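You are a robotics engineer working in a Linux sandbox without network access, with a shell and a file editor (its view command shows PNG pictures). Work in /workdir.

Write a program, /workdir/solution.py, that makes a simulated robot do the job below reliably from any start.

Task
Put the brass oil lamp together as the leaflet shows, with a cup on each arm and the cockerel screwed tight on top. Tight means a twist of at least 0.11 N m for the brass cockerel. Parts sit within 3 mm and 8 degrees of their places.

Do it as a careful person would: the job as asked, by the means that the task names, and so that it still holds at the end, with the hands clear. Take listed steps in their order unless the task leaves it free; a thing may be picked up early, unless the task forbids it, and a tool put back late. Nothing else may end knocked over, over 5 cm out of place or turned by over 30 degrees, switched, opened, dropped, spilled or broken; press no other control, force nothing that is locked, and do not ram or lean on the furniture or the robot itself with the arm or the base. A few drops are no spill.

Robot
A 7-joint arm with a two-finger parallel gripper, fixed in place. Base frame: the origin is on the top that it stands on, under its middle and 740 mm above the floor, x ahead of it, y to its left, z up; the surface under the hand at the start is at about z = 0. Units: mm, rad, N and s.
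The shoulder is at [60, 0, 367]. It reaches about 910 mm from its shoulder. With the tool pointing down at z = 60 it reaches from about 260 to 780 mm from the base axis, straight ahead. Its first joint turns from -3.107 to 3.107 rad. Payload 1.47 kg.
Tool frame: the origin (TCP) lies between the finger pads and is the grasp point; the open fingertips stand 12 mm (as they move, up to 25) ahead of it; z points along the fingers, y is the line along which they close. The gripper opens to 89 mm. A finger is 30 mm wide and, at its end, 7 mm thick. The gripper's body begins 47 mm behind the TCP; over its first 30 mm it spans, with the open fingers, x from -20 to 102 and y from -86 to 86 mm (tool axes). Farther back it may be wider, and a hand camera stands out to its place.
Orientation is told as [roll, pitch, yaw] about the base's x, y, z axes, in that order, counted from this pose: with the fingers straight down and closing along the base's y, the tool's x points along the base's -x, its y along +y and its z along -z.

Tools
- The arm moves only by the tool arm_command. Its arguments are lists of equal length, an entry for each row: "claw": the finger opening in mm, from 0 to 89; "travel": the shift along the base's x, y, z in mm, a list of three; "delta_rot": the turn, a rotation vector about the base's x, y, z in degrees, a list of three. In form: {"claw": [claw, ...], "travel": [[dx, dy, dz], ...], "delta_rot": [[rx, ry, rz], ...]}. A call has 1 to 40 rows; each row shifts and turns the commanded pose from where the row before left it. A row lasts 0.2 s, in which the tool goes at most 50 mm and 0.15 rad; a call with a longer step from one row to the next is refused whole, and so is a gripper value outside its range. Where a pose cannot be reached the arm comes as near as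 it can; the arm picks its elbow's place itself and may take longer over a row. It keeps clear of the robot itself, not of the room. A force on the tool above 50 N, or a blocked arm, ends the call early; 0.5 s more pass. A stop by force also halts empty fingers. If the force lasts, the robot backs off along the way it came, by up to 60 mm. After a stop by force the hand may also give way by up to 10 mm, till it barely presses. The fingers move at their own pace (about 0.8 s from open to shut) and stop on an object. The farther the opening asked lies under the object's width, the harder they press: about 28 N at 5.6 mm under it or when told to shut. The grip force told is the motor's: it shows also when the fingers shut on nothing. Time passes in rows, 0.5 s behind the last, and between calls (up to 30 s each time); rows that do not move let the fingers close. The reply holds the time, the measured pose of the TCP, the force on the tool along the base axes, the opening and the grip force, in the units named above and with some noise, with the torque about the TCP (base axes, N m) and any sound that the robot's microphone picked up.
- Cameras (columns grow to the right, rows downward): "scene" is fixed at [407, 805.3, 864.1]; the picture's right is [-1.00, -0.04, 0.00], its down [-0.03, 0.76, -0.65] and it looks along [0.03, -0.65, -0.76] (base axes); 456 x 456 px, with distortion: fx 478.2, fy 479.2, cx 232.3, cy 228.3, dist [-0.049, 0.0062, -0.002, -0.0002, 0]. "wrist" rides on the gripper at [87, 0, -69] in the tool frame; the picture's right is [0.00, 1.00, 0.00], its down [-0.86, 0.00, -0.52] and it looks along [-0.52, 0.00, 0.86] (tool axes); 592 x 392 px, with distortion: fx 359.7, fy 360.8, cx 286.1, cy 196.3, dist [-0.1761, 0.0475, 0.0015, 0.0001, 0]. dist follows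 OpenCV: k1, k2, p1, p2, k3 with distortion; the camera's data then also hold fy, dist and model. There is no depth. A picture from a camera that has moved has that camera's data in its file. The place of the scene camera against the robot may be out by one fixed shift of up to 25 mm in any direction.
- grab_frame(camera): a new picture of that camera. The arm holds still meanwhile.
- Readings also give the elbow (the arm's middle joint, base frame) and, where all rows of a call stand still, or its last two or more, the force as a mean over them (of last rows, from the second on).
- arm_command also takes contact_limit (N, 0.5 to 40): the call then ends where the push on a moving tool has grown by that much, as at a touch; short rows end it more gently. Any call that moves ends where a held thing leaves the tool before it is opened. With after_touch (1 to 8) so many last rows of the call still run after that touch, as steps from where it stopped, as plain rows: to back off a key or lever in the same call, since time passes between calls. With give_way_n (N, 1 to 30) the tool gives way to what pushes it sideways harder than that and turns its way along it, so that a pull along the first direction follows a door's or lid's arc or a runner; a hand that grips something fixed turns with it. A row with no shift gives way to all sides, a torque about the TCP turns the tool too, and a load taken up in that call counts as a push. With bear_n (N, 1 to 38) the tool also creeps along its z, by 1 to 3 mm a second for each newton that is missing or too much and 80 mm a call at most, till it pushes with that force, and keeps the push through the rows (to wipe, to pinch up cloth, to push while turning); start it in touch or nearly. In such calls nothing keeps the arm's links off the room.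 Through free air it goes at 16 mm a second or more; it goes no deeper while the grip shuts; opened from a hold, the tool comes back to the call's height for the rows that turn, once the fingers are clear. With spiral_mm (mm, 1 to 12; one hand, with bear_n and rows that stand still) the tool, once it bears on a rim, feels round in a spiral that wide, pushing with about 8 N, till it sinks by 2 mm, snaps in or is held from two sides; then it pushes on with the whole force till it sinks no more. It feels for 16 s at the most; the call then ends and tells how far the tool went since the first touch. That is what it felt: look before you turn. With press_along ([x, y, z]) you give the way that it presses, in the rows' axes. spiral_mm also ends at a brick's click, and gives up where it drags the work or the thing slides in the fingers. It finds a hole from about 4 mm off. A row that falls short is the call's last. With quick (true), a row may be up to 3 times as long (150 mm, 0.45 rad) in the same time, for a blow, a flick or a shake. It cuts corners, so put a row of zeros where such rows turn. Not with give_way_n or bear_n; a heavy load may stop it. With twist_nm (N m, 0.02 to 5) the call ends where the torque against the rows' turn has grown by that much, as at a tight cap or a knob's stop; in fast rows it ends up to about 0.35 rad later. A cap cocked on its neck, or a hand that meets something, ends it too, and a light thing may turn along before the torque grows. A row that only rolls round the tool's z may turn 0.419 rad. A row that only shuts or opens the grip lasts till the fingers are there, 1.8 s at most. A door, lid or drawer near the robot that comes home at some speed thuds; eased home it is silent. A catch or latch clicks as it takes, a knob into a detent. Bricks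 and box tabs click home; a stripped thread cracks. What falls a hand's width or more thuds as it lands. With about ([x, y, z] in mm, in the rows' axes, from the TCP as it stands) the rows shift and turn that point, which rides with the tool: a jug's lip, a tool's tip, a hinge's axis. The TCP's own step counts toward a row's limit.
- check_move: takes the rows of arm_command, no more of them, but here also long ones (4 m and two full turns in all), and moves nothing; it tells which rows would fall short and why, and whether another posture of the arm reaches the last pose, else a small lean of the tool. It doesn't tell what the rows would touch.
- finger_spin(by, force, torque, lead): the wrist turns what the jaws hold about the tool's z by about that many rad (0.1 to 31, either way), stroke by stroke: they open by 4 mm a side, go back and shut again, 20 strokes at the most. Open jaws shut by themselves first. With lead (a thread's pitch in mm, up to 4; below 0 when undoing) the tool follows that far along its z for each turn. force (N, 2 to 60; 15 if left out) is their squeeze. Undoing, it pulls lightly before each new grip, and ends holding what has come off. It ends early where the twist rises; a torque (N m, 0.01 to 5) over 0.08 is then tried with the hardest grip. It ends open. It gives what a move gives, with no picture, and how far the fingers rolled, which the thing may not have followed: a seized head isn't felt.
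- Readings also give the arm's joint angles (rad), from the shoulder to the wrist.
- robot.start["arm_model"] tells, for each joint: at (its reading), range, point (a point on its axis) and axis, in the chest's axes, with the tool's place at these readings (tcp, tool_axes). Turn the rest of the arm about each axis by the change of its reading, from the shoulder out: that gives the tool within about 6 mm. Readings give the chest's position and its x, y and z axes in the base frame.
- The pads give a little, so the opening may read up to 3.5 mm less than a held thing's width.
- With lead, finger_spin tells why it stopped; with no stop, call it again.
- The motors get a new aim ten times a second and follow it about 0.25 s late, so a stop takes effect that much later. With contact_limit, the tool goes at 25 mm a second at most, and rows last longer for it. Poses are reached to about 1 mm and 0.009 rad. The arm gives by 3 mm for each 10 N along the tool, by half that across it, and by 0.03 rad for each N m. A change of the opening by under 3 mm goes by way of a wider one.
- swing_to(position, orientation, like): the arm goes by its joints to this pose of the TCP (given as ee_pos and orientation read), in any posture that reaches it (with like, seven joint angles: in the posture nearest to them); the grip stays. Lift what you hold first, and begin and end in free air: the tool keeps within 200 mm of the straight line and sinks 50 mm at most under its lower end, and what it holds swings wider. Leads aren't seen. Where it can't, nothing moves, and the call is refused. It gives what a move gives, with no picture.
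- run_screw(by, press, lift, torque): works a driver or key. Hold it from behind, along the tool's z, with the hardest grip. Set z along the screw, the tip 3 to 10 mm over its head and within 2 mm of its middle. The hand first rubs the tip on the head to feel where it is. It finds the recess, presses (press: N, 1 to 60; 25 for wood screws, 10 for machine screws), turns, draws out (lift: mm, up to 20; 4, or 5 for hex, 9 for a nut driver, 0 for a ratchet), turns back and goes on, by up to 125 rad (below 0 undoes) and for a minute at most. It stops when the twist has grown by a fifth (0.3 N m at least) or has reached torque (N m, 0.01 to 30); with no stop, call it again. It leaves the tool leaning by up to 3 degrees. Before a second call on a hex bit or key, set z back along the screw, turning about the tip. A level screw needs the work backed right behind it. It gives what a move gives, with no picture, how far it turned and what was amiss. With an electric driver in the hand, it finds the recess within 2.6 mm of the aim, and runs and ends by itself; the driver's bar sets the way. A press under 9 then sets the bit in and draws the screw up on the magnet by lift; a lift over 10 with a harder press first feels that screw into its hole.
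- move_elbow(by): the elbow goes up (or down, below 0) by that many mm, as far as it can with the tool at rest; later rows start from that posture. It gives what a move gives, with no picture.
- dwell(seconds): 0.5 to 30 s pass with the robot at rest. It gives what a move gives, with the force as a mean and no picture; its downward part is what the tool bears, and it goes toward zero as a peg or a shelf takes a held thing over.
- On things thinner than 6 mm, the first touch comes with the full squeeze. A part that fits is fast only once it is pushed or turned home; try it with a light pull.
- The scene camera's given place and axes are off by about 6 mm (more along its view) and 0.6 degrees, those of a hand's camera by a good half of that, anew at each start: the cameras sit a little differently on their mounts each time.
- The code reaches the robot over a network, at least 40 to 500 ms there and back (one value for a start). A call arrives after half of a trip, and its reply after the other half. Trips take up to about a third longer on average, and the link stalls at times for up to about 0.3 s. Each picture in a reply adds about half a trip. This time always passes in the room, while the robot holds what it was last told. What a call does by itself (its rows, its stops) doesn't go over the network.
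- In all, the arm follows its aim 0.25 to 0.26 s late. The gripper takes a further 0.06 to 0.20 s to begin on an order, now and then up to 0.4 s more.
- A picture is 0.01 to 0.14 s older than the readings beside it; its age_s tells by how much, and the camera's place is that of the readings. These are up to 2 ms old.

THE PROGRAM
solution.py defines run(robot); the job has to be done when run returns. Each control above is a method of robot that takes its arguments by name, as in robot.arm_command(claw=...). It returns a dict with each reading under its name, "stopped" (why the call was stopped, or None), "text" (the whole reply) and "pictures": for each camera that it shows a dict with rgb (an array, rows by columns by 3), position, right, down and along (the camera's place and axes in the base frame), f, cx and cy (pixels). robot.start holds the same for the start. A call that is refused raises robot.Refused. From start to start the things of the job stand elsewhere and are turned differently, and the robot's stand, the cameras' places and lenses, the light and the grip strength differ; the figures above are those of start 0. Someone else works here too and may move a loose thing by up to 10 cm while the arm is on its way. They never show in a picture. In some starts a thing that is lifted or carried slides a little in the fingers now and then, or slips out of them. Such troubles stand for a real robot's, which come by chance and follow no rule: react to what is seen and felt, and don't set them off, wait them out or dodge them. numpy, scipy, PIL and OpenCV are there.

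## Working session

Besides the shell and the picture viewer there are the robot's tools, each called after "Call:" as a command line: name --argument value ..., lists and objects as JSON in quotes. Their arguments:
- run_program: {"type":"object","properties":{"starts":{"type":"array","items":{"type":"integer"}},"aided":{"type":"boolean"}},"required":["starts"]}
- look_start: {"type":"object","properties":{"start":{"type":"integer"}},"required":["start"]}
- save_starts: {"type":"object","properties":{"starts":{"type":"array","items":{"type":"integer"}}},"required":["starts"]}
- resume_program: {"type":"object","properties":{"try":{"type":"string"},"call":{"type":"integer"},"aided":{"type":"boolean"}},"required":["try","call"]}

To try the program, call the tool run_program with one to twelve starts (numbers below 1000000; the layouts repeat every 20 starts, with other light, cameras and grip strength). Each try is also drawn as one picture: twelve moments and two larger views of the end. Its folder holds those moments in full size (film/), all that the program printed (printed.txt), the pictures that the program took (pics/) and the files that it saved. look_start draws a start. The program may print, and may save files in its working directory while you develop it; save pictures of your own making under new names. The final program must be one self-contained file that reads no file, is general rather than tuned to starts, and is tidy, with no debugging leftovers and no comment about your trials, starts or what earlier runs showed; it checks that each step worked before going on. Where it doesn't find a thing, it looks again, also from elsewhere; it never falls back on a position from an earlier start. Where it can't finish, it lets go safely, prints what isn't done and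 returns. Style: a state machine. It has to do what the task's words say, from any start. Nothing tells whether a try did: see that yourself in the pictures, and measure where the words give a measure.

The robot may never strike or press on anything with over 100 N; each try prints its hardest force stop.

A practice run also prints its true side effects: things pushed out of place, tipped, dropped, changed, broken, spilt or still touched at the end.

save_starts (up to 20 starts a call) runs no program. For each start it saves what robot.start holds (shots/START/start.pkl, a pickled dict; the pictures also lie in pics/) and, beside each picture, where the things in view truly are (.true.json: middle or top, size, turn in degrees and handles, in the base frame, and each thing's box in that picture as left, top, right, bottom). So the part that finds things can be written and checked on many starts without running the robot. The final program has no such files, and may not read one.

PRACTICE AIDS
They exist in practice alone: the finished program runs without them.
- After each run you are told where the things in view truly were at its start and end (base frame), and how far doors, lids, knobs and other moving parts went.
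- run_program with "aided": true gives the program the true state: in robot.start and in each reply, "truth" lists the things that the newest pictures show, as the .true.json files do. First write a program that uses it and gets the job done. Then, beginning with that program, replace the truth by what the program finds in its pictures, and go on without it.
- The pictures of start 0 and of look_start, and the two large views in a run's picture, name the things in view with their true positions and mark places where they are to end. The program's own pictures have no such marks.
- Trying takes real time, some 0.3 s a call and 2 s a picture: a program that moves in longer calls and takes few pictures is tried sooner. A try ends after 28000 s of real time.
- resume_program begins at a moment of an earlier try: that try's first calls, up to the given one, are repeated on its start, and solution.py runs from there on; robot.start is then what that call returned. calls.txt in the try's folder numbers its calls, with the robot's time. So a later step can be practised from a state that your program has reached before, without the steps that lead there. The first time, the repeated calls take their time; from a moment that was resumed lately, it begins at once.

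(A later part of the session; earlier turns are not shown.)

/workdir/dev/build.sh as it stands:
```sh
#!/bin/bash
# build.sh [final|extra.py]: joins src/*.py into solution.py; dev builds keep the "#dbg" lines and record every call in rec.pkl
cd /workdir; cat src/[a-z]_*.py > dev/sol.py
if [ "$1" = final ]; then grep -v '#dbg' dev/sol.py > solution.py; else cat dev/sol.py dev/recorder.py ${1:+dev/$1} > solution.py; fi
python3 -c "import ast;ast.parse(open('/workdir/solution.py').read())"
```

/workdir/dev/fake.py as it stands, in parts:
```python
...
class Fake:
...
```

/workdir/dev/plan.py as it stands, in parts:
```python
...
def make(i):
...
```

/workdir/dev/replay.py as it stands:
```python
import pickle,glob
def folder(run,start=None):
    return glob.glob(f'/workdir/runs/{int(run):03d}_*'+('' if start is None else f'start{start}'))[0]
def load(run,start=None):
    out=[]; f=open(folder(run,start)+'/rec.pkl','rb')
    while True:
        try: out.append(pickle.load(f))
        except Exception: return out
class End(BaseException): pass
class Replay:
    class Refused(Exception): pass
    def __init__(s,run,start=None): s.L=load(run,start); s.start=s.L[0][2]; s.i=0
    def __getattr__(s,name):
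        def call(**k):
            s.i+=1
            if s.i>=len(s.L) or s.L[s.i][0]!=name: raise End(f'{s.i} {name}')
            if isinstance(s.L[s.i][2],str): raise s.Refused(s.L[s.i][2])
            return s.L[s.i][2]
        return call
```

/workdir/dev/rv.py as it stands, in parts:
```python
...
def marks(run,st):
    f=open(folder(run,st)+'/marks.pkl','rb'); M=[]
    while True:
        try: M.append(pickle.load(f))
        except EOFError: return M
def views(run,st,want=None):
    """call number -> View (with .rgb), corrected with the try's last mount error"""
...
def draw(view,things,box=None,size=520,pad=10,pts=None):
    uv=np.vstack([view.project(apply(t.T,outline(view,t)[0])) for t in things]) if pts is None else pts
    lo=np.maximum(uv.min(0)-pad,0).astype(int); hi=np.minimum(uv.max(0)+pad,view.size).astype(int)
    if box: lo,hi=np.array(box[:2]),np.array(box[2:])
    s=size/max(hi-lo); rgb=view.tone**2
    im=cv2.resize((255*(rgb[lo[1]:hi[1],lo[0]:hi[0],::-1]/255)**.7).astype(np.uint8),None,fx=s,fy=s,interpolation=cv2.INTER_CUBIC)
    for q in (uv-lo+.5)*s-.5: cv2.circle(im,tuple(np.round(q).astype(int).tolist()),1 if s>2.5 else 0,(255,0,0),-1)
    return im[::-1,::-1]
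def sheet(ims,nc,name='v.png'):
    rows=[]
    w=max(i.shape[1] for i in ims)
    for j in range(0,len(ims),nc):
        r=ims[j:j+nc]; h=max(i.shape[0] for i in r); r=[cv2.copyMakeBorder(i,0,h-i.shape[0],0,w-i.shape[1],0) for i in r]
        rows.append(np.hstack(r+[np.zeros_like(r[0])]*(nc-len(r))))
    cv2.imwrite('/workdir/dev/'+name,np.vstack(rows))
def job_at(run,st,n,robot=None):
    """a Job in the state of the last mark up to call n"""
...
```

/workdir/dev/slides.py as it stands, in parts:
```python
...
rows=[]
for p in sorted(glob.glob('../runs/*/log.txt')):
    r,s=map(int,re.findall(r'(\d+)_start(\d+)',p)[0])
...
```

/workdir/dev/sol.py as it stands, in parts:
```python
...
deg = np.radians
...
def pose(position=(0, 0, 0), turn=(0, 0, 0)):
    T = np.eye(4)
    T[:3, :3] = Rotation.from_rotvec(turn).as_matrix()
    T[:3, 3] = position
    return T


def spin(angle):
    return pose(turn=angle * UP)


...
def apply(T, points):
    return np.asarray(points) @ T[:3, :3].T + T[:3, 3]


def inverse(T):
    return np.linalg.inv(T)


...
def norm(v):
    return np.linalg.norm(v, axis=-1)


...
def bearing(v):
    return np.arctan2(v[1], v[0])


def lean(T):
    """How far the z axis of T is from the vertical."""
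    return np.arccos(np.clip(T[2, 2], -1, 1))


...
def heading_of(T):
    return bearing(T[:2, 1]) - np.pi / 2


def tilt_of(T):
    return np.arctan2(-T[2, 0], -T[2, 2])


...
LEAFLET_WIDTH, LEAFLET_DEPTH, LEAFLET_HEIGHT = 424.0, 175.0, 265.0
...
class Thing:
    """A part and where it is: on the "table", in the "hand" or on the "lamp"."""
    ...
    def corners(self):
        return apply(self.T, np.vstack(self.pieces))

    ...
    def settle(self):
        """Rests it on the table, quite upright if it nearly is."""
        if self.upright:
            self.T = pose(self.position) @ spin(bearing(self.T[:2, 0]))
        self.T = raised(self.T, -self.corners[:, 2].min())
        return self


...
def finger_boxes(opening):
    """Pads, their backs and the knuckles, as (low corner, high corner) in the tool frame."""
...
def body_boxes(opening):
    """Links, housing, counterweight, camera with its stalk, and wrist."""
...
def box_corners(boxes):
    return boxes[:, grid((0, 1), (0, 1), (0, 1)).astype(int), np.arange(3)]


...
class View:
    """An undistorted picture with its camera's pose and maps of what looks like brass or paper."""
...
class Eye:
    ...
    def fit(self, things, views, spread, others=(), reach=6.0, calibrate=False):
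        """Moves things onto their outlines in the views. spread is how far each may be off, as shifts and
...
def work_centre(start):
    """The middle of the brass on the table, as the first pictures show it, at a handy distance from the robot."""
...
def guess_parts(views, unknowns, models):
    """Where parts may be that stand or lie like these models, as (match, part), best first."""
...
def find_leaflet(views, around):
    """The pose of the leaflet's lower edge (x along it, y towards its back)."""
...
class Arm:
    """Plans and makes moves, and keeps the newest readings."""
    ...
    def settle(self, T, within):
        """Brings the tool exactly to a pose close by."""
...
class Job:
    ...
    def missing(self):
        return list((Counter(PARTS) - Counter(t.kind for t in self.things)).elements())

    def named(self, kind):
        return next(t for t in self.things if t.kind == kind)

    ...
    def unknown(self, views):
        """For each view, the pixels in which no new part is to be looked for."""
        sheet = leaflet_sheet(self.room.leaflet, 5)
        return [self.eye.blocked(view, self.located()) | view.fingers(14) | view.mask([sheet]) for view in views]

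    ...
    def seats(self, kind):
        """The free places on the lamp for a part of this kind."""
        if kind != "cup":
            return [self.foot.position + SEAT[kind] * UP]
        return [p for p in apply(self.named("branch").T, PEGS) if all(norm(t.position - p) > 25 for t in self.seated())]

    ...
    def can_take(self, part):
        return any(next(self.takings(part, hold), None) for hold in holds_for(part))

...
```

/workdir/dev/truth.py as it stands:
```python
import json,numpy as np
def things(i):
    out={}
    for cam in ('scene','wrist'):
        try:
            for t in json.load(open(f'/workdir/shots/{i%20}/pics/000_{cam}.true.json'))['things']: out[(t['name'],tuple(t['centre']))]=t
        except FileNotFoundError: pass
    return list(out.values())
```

View /workdir/dev/v.png

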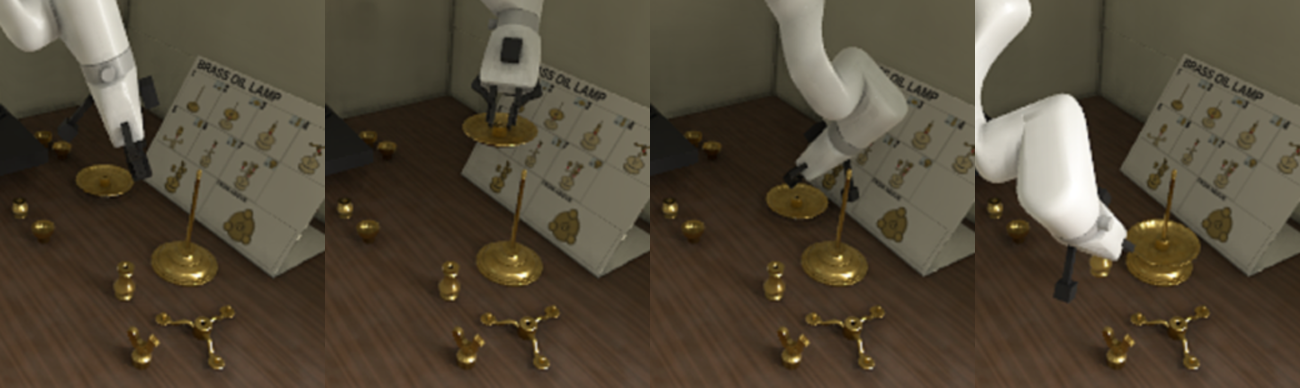

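```bash
cd /workdir/dev && cat > frompics.py <<'E'
# views of a try that has no recording, from its pics/ folder
import glob,json,os
from rv import *
from fake import Fake
def pics(run,st):
    out={}
    for f in sorted(glob.glob(folder(run,st)+'/pics/*_wrist.json')):
        p=json.load(open(f)); p['rgb']=cv2.imread(f[:-4]+'png')[...,::-1].copy(); out[int(os.path.basename(f)[:3])]=p
    return out
def picviews(run,st,want=None):
    """call number -> View"""
    A=Arm(Fake(st%20)); P=list(pics(run,st).values())[1:]
    calls=[int(l.split()[0]) for l in open(folder(run,st)+'/calls.txt') if 'grab_frame' in l]
    assert len(calls)==len(P),(len(calls),len(P))
    V={}
    for n,p in zip(calls,P):
        if want is None or n in want:
            v=View(p,np.eye(4),89.0,A.offset); v.tool=v.stated@inverse(A.mount); V[n]=v
    return V,A
E
cat fake.py; export OMP_NUM_THREADS=1 OPENBLAS_NUM_THREADS=1; python - <<'E'
from frompics import *
from truth import things as truth
V,A=picviews(29,139,range(0,100))
print(A.offset)
R=Fake(19); c=work_centre(R.start)
L=find_leaflet([V[n] for n in (3,5,7,9,11,13)],c); print(L[:2,3],np.degrees(bearing(L[:2,0])))
Lt=pose((391,528,0))@spin(deg(2))@pose((0,-LEAFLET_DEPTH/2,0)); print(Lt[:2,3])
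n=np.array([0,-LEAFLET_HEIGHT,LEAFLET_DEPTH]);n/=norm(n)
for k,v in V.items():
    if k>55:
        h=apply(inverse(Lt)@v.tool,box_corners(np.vstack([finger_boxes(30),body_boxes(30)]))).reshape(-1,3)
        m=(np.abs(h[:,0])<220)&(h[:,2]<275)
        print(k,v.tool[:3,3],np.degrees([heading_of(v.tool),tilt_of(v.tool)]).round(),(h[m]@n).min().round() if m.any() else None)
sheet([draw(V[k],[],box=(0,0,*V[k].size),size=420,pts=np.zeros((1,2))) for k in (63,65,68,71,78,80)],3)
E
```

```text
# kinematic stand-in for planning tests: moves instantly, always returns the start picture
import pickle,numpy as np, sol
from scipy.spatial.transform import Rotation as Rot
class Fake:
    class Refused(Exception): pass
    def __init__(s,i):
        s.start=pickle.load(open(f'/workdir/shots/{i}/start.pkl','rb')); s.r=dict(s.start); s.ch=sol.Chain(s.start); s.n=0
    def set(s,T,q):
        q,ok=s.ch.solve(T[None],[q]); s.n+=1
        s.r=dict(s.r,ee_pos=T[:3,3].tolist(),orientation=Rot.from_matrix(T[:3,:3]@sol.FINGERS_DOWN).as_euler('xyz').tolist(),stopped=None); s.r['joint angles']=q[0].tolist(); return s.r
    def T(s,p,o):
        T=sol.pose(p,Rot.from_euler('xyz',o).as_rotvec()); T[:3,:3]=T[:3,:3]@sol.FINGERS_DOWN; return T
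    def swing_to(s,position,orientation,like): return s.set(s.T(position,orientation),like)
    def arm_command(s,claw,travel,delta_rot,**k):
        for t,w in zip(travel,delta_rot):
            T=s.T(s.r['ee_pos'],s.r['orientation']); T[:3,3]+=t; T[:3,:3]=Rot.from_rotvec(w,degrees=True).as_matrix()@T[:3,:3]; s.set(T,s.r['joint angles']); s.n-=1
        s.r['width']=claw[-1]; s.n+=1; return s.r
    def check_move(s,**k): return {}
    def grab_frame(s,camera): return s.start
[ 0.9 -0.4 -0.3]
[357.82 427.68] -5.999999999999998
[394.05 440.55]
56 [172.55 379.84 185.4 ] [-75.   5.] 118.0
58 [179.88 341.11  83.21] [-49.  40.] 74.0
61 [179.85 340.8   34.59] [-49.  40.] 47.0
63 [179.78 340.81  34.65] [-49.  40.] 48.0
65 [178.78 342.24  83.69] [-49.  40.] 73.0
68 [487.63 329.71 263.21] [-45.  40.] 144.0
71 [352.31 316.29 117.41] [-45. -32.] 132.0
78 [311.05 343.54 253.52] [-15. -10.] 183.0
80 [335.97 356.98 253.61] [-105.  -10.] 175.0
82 [344.48 324.91 253.91] [-225.  -10.] 201.0
84 [311.63 328.23 185.79] [-255.    5.] 163.0
86 [343.18 385.22 185.18] [-165.    5.] 111.0
88 [304.16 374.45  83.36] [-166.   38.] 57.0
91 [304.08 374.29  34.8 ] [-165.   38.] 30.0
93 [304.18 374.3   34.86] [-165.   38.] 30.0
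95 [304.09 375.95  85.46] [-165.   38.] 56.0
98 [495.96 320.52 263.88] [-225.   38.] 214.0
```

View /workdir/dev/v.png

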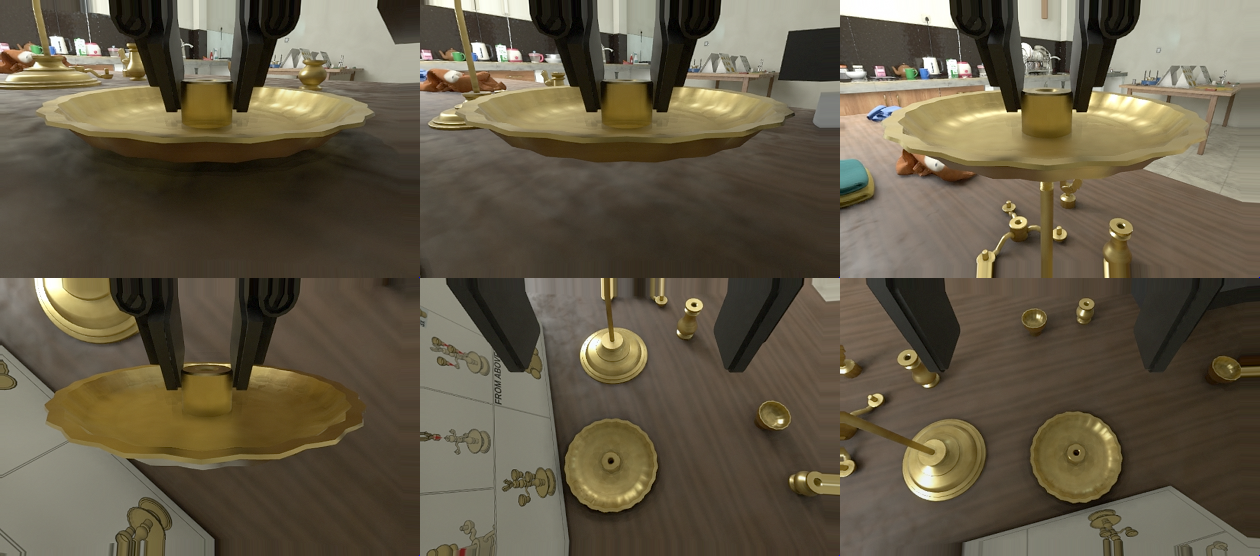

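```bash
cd /workdir/dev && export OMP_NUM_THREADS=1 OPENBLAS_NUM_THREADS=1; python - <<'E'
from frompics import *
V,A=picviews(29,121,range(85,165))
print(' | '.join(f"{k} {v.tool[:3,3].round()} {np.degrees([heading_of(v.tool),tilt_of(v.tool)]).round()}" for k,v in V.items()))
ks=list(V)
sheet([cv2.putText(draw(V[k],[],box=(0,0,*V[k].size),size=260,pts=np.zeros((1,2))).copy(),str(k),(4,16),0,.55,(0,255,255),2) for k in ks[2:27]],5)
E
```

```text
85 [354. 258. 251.] [-105.   30.] | 87 [429. 128. 251.] [-195.   30.] | 89 [ 305. -293.  198.] [-225.    5.] | 91 [ 305. -218.  197.] [-135.    5.] | 93 [ 265. -255.   89.] [-178.   28.] | 96 [ 265. -255.   37.] [-178.   28.] | 98 [ 265. -255.   38.] [-178.   28.] | 100 [ 264. -254.   87.] [-178.   28.] | 104 [352. 140. 254.] [-195.  -10.] | 106 [337. 165. 253.] [-105.  -10.] | 108 [312. 151. 253.] [-15. -10.] | 110 [409. -26. 154.] [-45.   5.] | 112 [431. -26. 154.] [-135.    5.] | 114 [420. -37. 124.] [-126.    0.] | 117 [421. -37.  64.] [-126.   -0.] | 119 [421. -37.  64.] [-126.   -0.] | 121 [420. -34. 124.] [-126.   -0.] | 123 [453. -59. 103.] [-135.   -0.] | 130 [459. -46. 154.] [-120.    5.] | 132 [465. -67. 154.] [-210.    5.] | 134 [455. -59. 126.] [-206.    0.] | 137 [456. -59.  28.] [-206.   -0.] | 139 [456. -59.  28.] [-206.   -0.] | 141 [453. -60. 126.] [-206.   -0.] | 143 [455. -61.  67.] [-207.   -0.] | 150 [465. -68. 155.] [-210.    5.] | 152 [459. -46. 155.] [-120.    5.] | 154 [453. -58. 124.] [-135.    0.] | 157 [454. -58.  65.] [-136.    0.] | 159 [453. -58.  65.] [-136.    0.] | 161 [454. -59. 122.] [-135.    0.] | 163 [454. -58. 106.] [-135.    1.]
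```

View /workdir/dev/v.png

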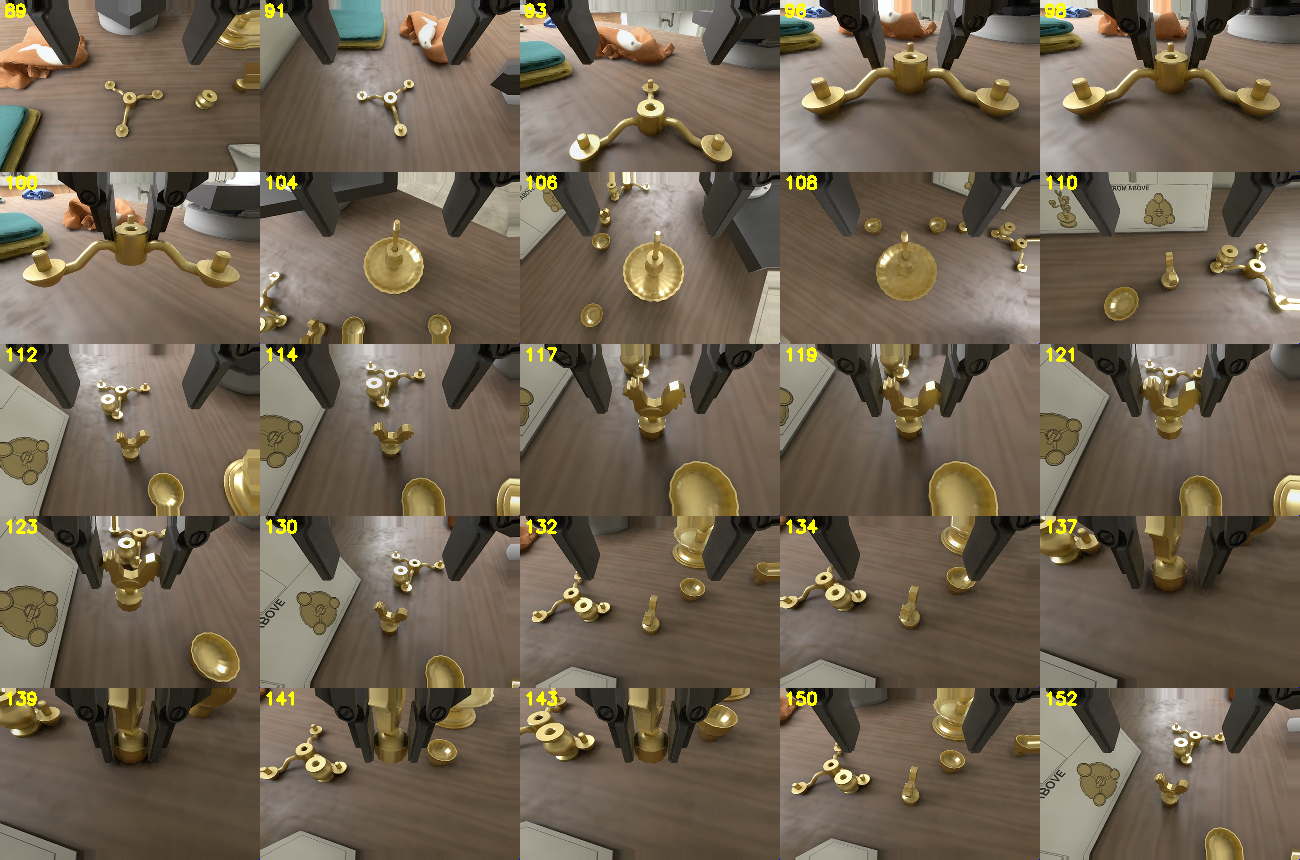

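```bash
cd /workdir && for d in runs/0{1[6-9],2,3}*; do if grep -q slipped $d/printed.txt 2>/dev/null; then echo "$(basename $d | sed s/_start/:/) $(grep slipped $d/printed.txt | awk '{printf $2" "}') => $(grep -q assembled $d/printed.txt && echo ok || echo FAIL $(grep -m1 'Not found' $d/printed.txt))"; fi; done | paste -sd'|' ; ls -d runs/0{1[6-9],2,3}* | wc -l; cat dev/topple.py dev/resume.py
cd dev; export OMP_NUM_THREADS=1 OPENBLAS_NUM_THREADS=1; python - <<'E'
from plan import *
j=make(1)
for k in ('pan','column'):
    t=j.named(k); t.T=pose(j.seats(k)[0]); t.where='lamp'
b=j.named('branch'); a=deg(-50+90); b.T=pose((341-16*np.cos(a),-148-16*np.sin(a),0))@spin(a)
print(apply(inverse(b.T),j.named('bead').position))
print(j.can_take(b),j.can_take(j.named('bead')))
j.room.can_lift=lambda *a:True
print(j.can_take(b),j.can_take(j.named('bead')))
E
```

```text
016:14 bead  => ok|016:16 column column  => FAIL|017:23 branch cup  => ok|018:14 bead  => FAIL Not found: column.|018:15 branch  => ok|019:45 pan  => ok|019:57 column bead  => ok|019:58 cup cup  => ok|019:59 cup  => ok|020:63 cup  => ok|021:60 cockerel  => ok|021:68 cup  => ok|027:102 pan cockerel  => ok|027:95 column  => ok|027:96 pan cup  => ok|027:97 branch  => FAIL|027:99 cup cup  => FAIL|028:110 cup  => ok|028:111 pan  => ok|029:121 branch  => FAIL|029:123 cup  => ok|030:121 pan  => ok|030:139 column  => FAIL Not found: column.
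107


_carry, _toppled = Job.carry, Counter()


def _practice_drop(self):
    """Practice only: lays a part down askew, so that picking up fallen parts can be tried."""
    part, arm = self.part, self.arm
    if _toppled[part.kind] >= {"column": 1, "bead": 1, "cockerel": 1, "cup": 2}.get(part.kind, 0) or not part.upright or self.hold.tilt < -46 or getattr(self, "_was_lying", False):
        return _carry(self)
    _toppled[part.kind] += 1
    poses = [tool_pose(spot + 58 * UP, h, deg(-62 if self.hold.tilt > -10 else 35)) for spot in self.spots(part)[:2] for h in ALL_ROUND]
    arm.travel((None, poses[k], q) for _, k, q in arm.postures([(T, T) for T in poses], np.zeros(len(poses)), self.hold.opening, load=arm.load))
    arm.load = None
    arm.grip(89)
    dbg("PRACTICE DROP", arm.T[:3, 3])
    self.setbacks = 0
    return State.DROPPED


_pick = Job.pick


def _noting_pick(self):
    self._was_lying = not self.part.upright
    return _pick(self)


Job.carry, Job.pick = _practice_drop, _noting_pick
# resume.py run start n: builds solution.py so that it takes up the state machine at the mark made after call n
import sys,pickle,base64,subprocess
from replay import folder
d=folder(sys.argv[1],sys.argv[2]); f=open(d+'/marks.pkl','rb'); M=[]
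while True:
    try: M.append(pickle.load(f))
    except EOFError: break
if len(sys.argv)<4: print([(m['n'],m['state']) for m in M]); sys.exit()
k=[m for m in M if m['n']==int(sys.argv[3])][int(sys.argv[4]) if len(sys.argv)>4 else 0]
first=pickle.load(open(f'/workdir/dev/first_{sys.argv[2]}.pkl','rb')) if M[0]['start'] is None else M[0]['start']
if 'rgb' in first['pictures']['wrist'] and M[0]['start'] is not None: pass
first=dict(first); first['pictures']={'wrist':{a:b for a,b in first['pictures']['wrist'].items() if a!='rgb'}}; k['start']=None
subprocess.run('/workdir/dev/build.sh')
s=open('/workdir/solution.py').read().replace('RESUME = None','RESUME = '+repr(base64.b64encode(pickle.dumps((first,k)))))
open('/workdir/solution.py','w').write(s); print(k['state'])
[ 47.56 -19.95   0.  ]
False False
True False
```

```bash
cd /workdir/dev && export OMP_NUM_THREADS=1 OPENBLAS_NUM_THREADS=1; cp -r ../src src_028; (timeout 500 python drops.py "range(0,20)" > a.txt 2>&1 &  timeout 500 python drops.py "range(20,40)" > b.txt 2>&1; wait); cat a.txt b.txt; cat t_search.py
```

```text
3 cup lean 67 foot 279 leaf -318 plate 0 r 172 
5 cup lean 67 foot 83 leaf -389 plate 185 r 396 
6 cockerel lean 101 foot 96 leaf -100 plate 393 r 537 
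7 cup lean 67 foot 88 leaf -299 plate 301 r 501 
9 cockerel lean 101 foot 321 leaf -463 plate 13 r 219 
10 cockerel lean 81 foot 244 leaf -255 plate 9 r 190 
12 cockerel lean 78 foot 104 leaf -141 plate 279 r 416 
15 bead lean 80 foot 133 leaf -120 plate 291 r 431 
16 bead lean 80 foot 120 leaf -235 plate 114 r 293 
18 cup lean 67 foot 268 leaf -170 plate 727 r 887 
{'pan': 19, 'column': 19, 'branch': 19, 'bead': 19, 'cockerel': 19, 'cup': 57} {'cup': 4, 'cockerel': 4, 'bead': 2}
24 cup lean 67 foot 80 leaf -123 plate 385 r 525 
26 branch lean 0 foot 140 leaf -191 plate 187 r 323 
32 cup lean 67 foot 99 leaf -59 plate 461 r 610 
37 cockerel lean 101 foot 441 leaf -188 plate 72 r 232 
38 cup lean 67 foot 301 leaf -119 plate 756 r 921 
39 bead lean 80 foot 83 leaf -169 plate 241 r 456 
{'pan': 19, 'column': 19, 'branch': 19, 'bead': 19, 'cockerel': 19, 'cup': 57} {'cup': 3, 'branch': 1, 'cockerel': 1, 'bead': 1}
# t_search.py k/n: every recorded SEARCH after calibration, redone on its pictures, against what was then measured
from rv import *
import sys,glob,re
sol.dbg=lambda *a:None
k,n=map(int,sys.argv[1].split('/'))
tries=[(int(a),int(b)) for p in sorted(glob.glob('../runs/*/marks.pkl')) for a,b in re.findall(r'(\d+)_start(\d+)',p) if int(a)>=15]
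say=lambda ts:[(t.kind,t.position[:2].round().astype(int).tolist(),round(np.degrees(lean(t.T)))) for t in ts]
same=0
for r,s in tries[k::n]:
    ms=marks(r,s)
    for a,b in zip(ms,ms[1:]):
        if a['state']=='SEARCH' and a['calibrated']:
            V,_=views(r,s,range(a['n']+1,b['n']+1)); V=list(V.values())
            th=[Thing(*t) for t in a['things']]; j=Job(type('R',(),{'start':load(r,s)[0][2]})); j.things[:]=th
            j.foot=next((t for t in th if t.kind=='foot'),None) or Thing('foot',a['foot'])
            j.eye.error=a['error']; j.eye.calibrated=True; j.room.leaflet=a['leaflet']; j.setbacks=1
            for i in range(0,len(V),3):
                if j.missing(): j.identify([j.eye.correct(v) for v in V[i:i+3]])
            new=[t for t in j.things if t not in th]; old=[Thing(*t) for t in b['things'][len(th):]]
            if len(new)==len(old) and all(any(t.kind==o.kind and norm(t.middle-o.middle)<6 and abs(lean(t.T)-lean(o.T))<.3 for o in old) for t in new): same+=1
            else: print(r,s,a['n'],len(V),'old',say(old),'new',say(new),j.missing(),flush=True)
print('same',same)
```

```bash
cd /workdir/dev && export OMP_NUM_THREADS=1 OPENBLAS_NUM_THREADS=1; cat > t_prop.py <<'E'
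from rv import *
import time
sol.dbg=lambda *a:None
ms=marks(30,139); print([(m['n'],m['state']) for m in ms][-9:])
V,_=views(30,139,range(69,84)); print(list(V))
j=job_at(30,139,68); j.things.append(Thing('cockerel',pose((639,125,0))@spin(deg(27))))
print(j.missing())
for vs in (list(V.values())[:3],list(V.values())[3:6]):
    t0=time.time()
    models=[Thing('column',pose(turn=(deg(x),0,0))).settle() for x in range(20,180,25)]
    G=guess_parts(vs,j.unknown(vs),models); print(time.time()-t0)
    for m,t in G[:7]:
        a=np.degrees(lean(t.T)).round()
        s,l=j.eye.fit([t],vs,(10,10,5,.2,.2,.2),j.things)
        print(round(m,2),a,t.middle,np.degrees(lean(t.T)).round(),s,l,t.corners[:,2].min().round(1))
E
python t_prop.py
```

```text
[(58, 'PICK'), (67, 'CARRY'), (68, 'DROPPED'), (68, 'SEARCH'), (100, 'SURVEY'), (113, 'CHOOSE'), (113, 'MEASURE'), (118, 'SEARCH'), (148, 'GIVE_UP')]
[71, 73, 75, 77, 79, 82]
['column']
2.9040675163269043
0.85 45.0 [494.23 212.54  33.73] 49.0 [0.91] [371.] -0.2
0.85 45.0 [494.21 212.57  33.66] 49.0 [0.91] [372.] -0.2
0.8 70.0 [494.22 212.56  33.71] 49.0 [0.9] [374.] -0.1
0.8 70.0 [494.19 212.56  33.61] 49.0 [0.9] [368.] -0.2
0.77 95.0 [493.19 214.49  26.23] 95.0 [0.59] [302.] 8.3
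0.77 95.0 [493.11 214.46  26.03] 95.0 [0.61] [298.] 8.2
0.74 120.0 [490.31 212.56  20.1 ] 114.0 [0.55] [370.] -6.0
18.20326828956604
0.87 45.0 [494.58 212.56  33.45] 49.0 [0.88] [244.] -0.5
0.87 45.0 [494.59 212.56  33.46] 49.0 [0.86] [244.] -0.5
0.83 45.0 [494.54 212.89  33.14] 50.0 [0.84] [238.] -0.4
0.82 70.0 [494.26 212.61  33.17] 50.0 [0.86] [235.] -0.5
0.82 70.0 [494.55 212.58  33.39] 49.0 [0.86] [244.] -0.5
0.81 120.0 [492.64 206.07  22.37] 135.0 [0.45] [252.] -11.0
0.81 120.0 [492.78 205.84  22.41] 135.0 [0.47] [249.] -11.0
```

```bash
cd /workdir/dev && export OMP_NUM_THREADS=1 OPENBLAS_NUM_THREADS=1; python - <<'E'
from rv import *
import glob,re
for p in sorted(glob.glob('../runs/*/log.txt')):
    r,s=map(int,re.findall(r'(\d+)_start(\d+)',p)[0]) if re.findall(r'(\d+)_start(\d+)',p) else (0,0)
    if r<8: continue
    L=open(p).read().splitlines()
    for l in L:
        if 'SLIPPED' in l:
            n=int(l[1:l.index(']')]); ms=marks(r,s)
            a=[m for m in ms if m['n']<n][-1]
            if a['part'] is None: continue
            kind=a['things'][a['part']][0]; foot=[t for t in a['things'] if t[0]=='foot']
            if not foot: continue
            foot=foot[0][1][:3,3]
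            nx=[m for m in ms if m['n']>n and m['state']=='PICK' and m['part'] is not None and m['things'][m['part']][0]==kind]
            t=nx and Thing(*nx[0]['things'][nx[0]['part']])
            print(r,s,kind,a['state'],'->',(round(norm((t.middle-foot)[:2])),round(np.degrees(lean(t.T)))) if t else 'never found',end=' | ')
E
```

```text
9 3 pan PICK -> (191, 0) | 13 11 cup PICK -> (502, 0) | 13 2 cockerel CARRY -> never found | 13 5 pan PICK -> (214, 0) | 13 5 cup PICK -> (396, 0) | 13 8 bead PICK -> (180, 0) | 14 14 pan CARRY -> (321, 0) | 15 13 column CARRY -> (321, 94) | 15 13 column PUT_DOWN -> (152, 94) | 15 13 column PUT_DOWN -> (94, 0) | 16 14 bead CARRY -> (175, 0) | 16 16 column PICK -> (215, 95) | 16 16 column PICK -> (159, 95) | 17 23 branch CARRY -> (187, 0) | 17 23 cup CARRY -> (311, 66) | 18 14 bead PICK -> (235, 90) | 18 15 branch PICK -> (267, 0) | 19 45 pan PICK -> (217, 0) | 19 57 column PICK -> (210, 95) | 19 57 bead PICK -> (266, 0) | 19 58 cup PICK -> (269, 0) | 19 58 cup LOWER -> (163, 0) | 19 59 cup PICK -> (521, 67) | 20 63 cup CARRY -> (234, 66) | 21 60 cockerel PICK -> (203, 99) | 21 68 cup PICK -> (459, 0) | 27 102 pan CARRY -> (149, 0) | 27 102 cockerel PICK -> (263, 0) | 27 95 column PICK -> (192, 94) | 27 96 pan PICK -> (201, 0) | 27 96 cup PICK -> (471, 0) | 27 97 branch CARRY -> (246, 0) | 27 99 cup PUT_DOWN -> (149, 67) | 27 99 cup PICK -> (166, 0) | 30 121 pan CARRY -> (287, 0) | 30 139 column CARRY -> never found | 
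```

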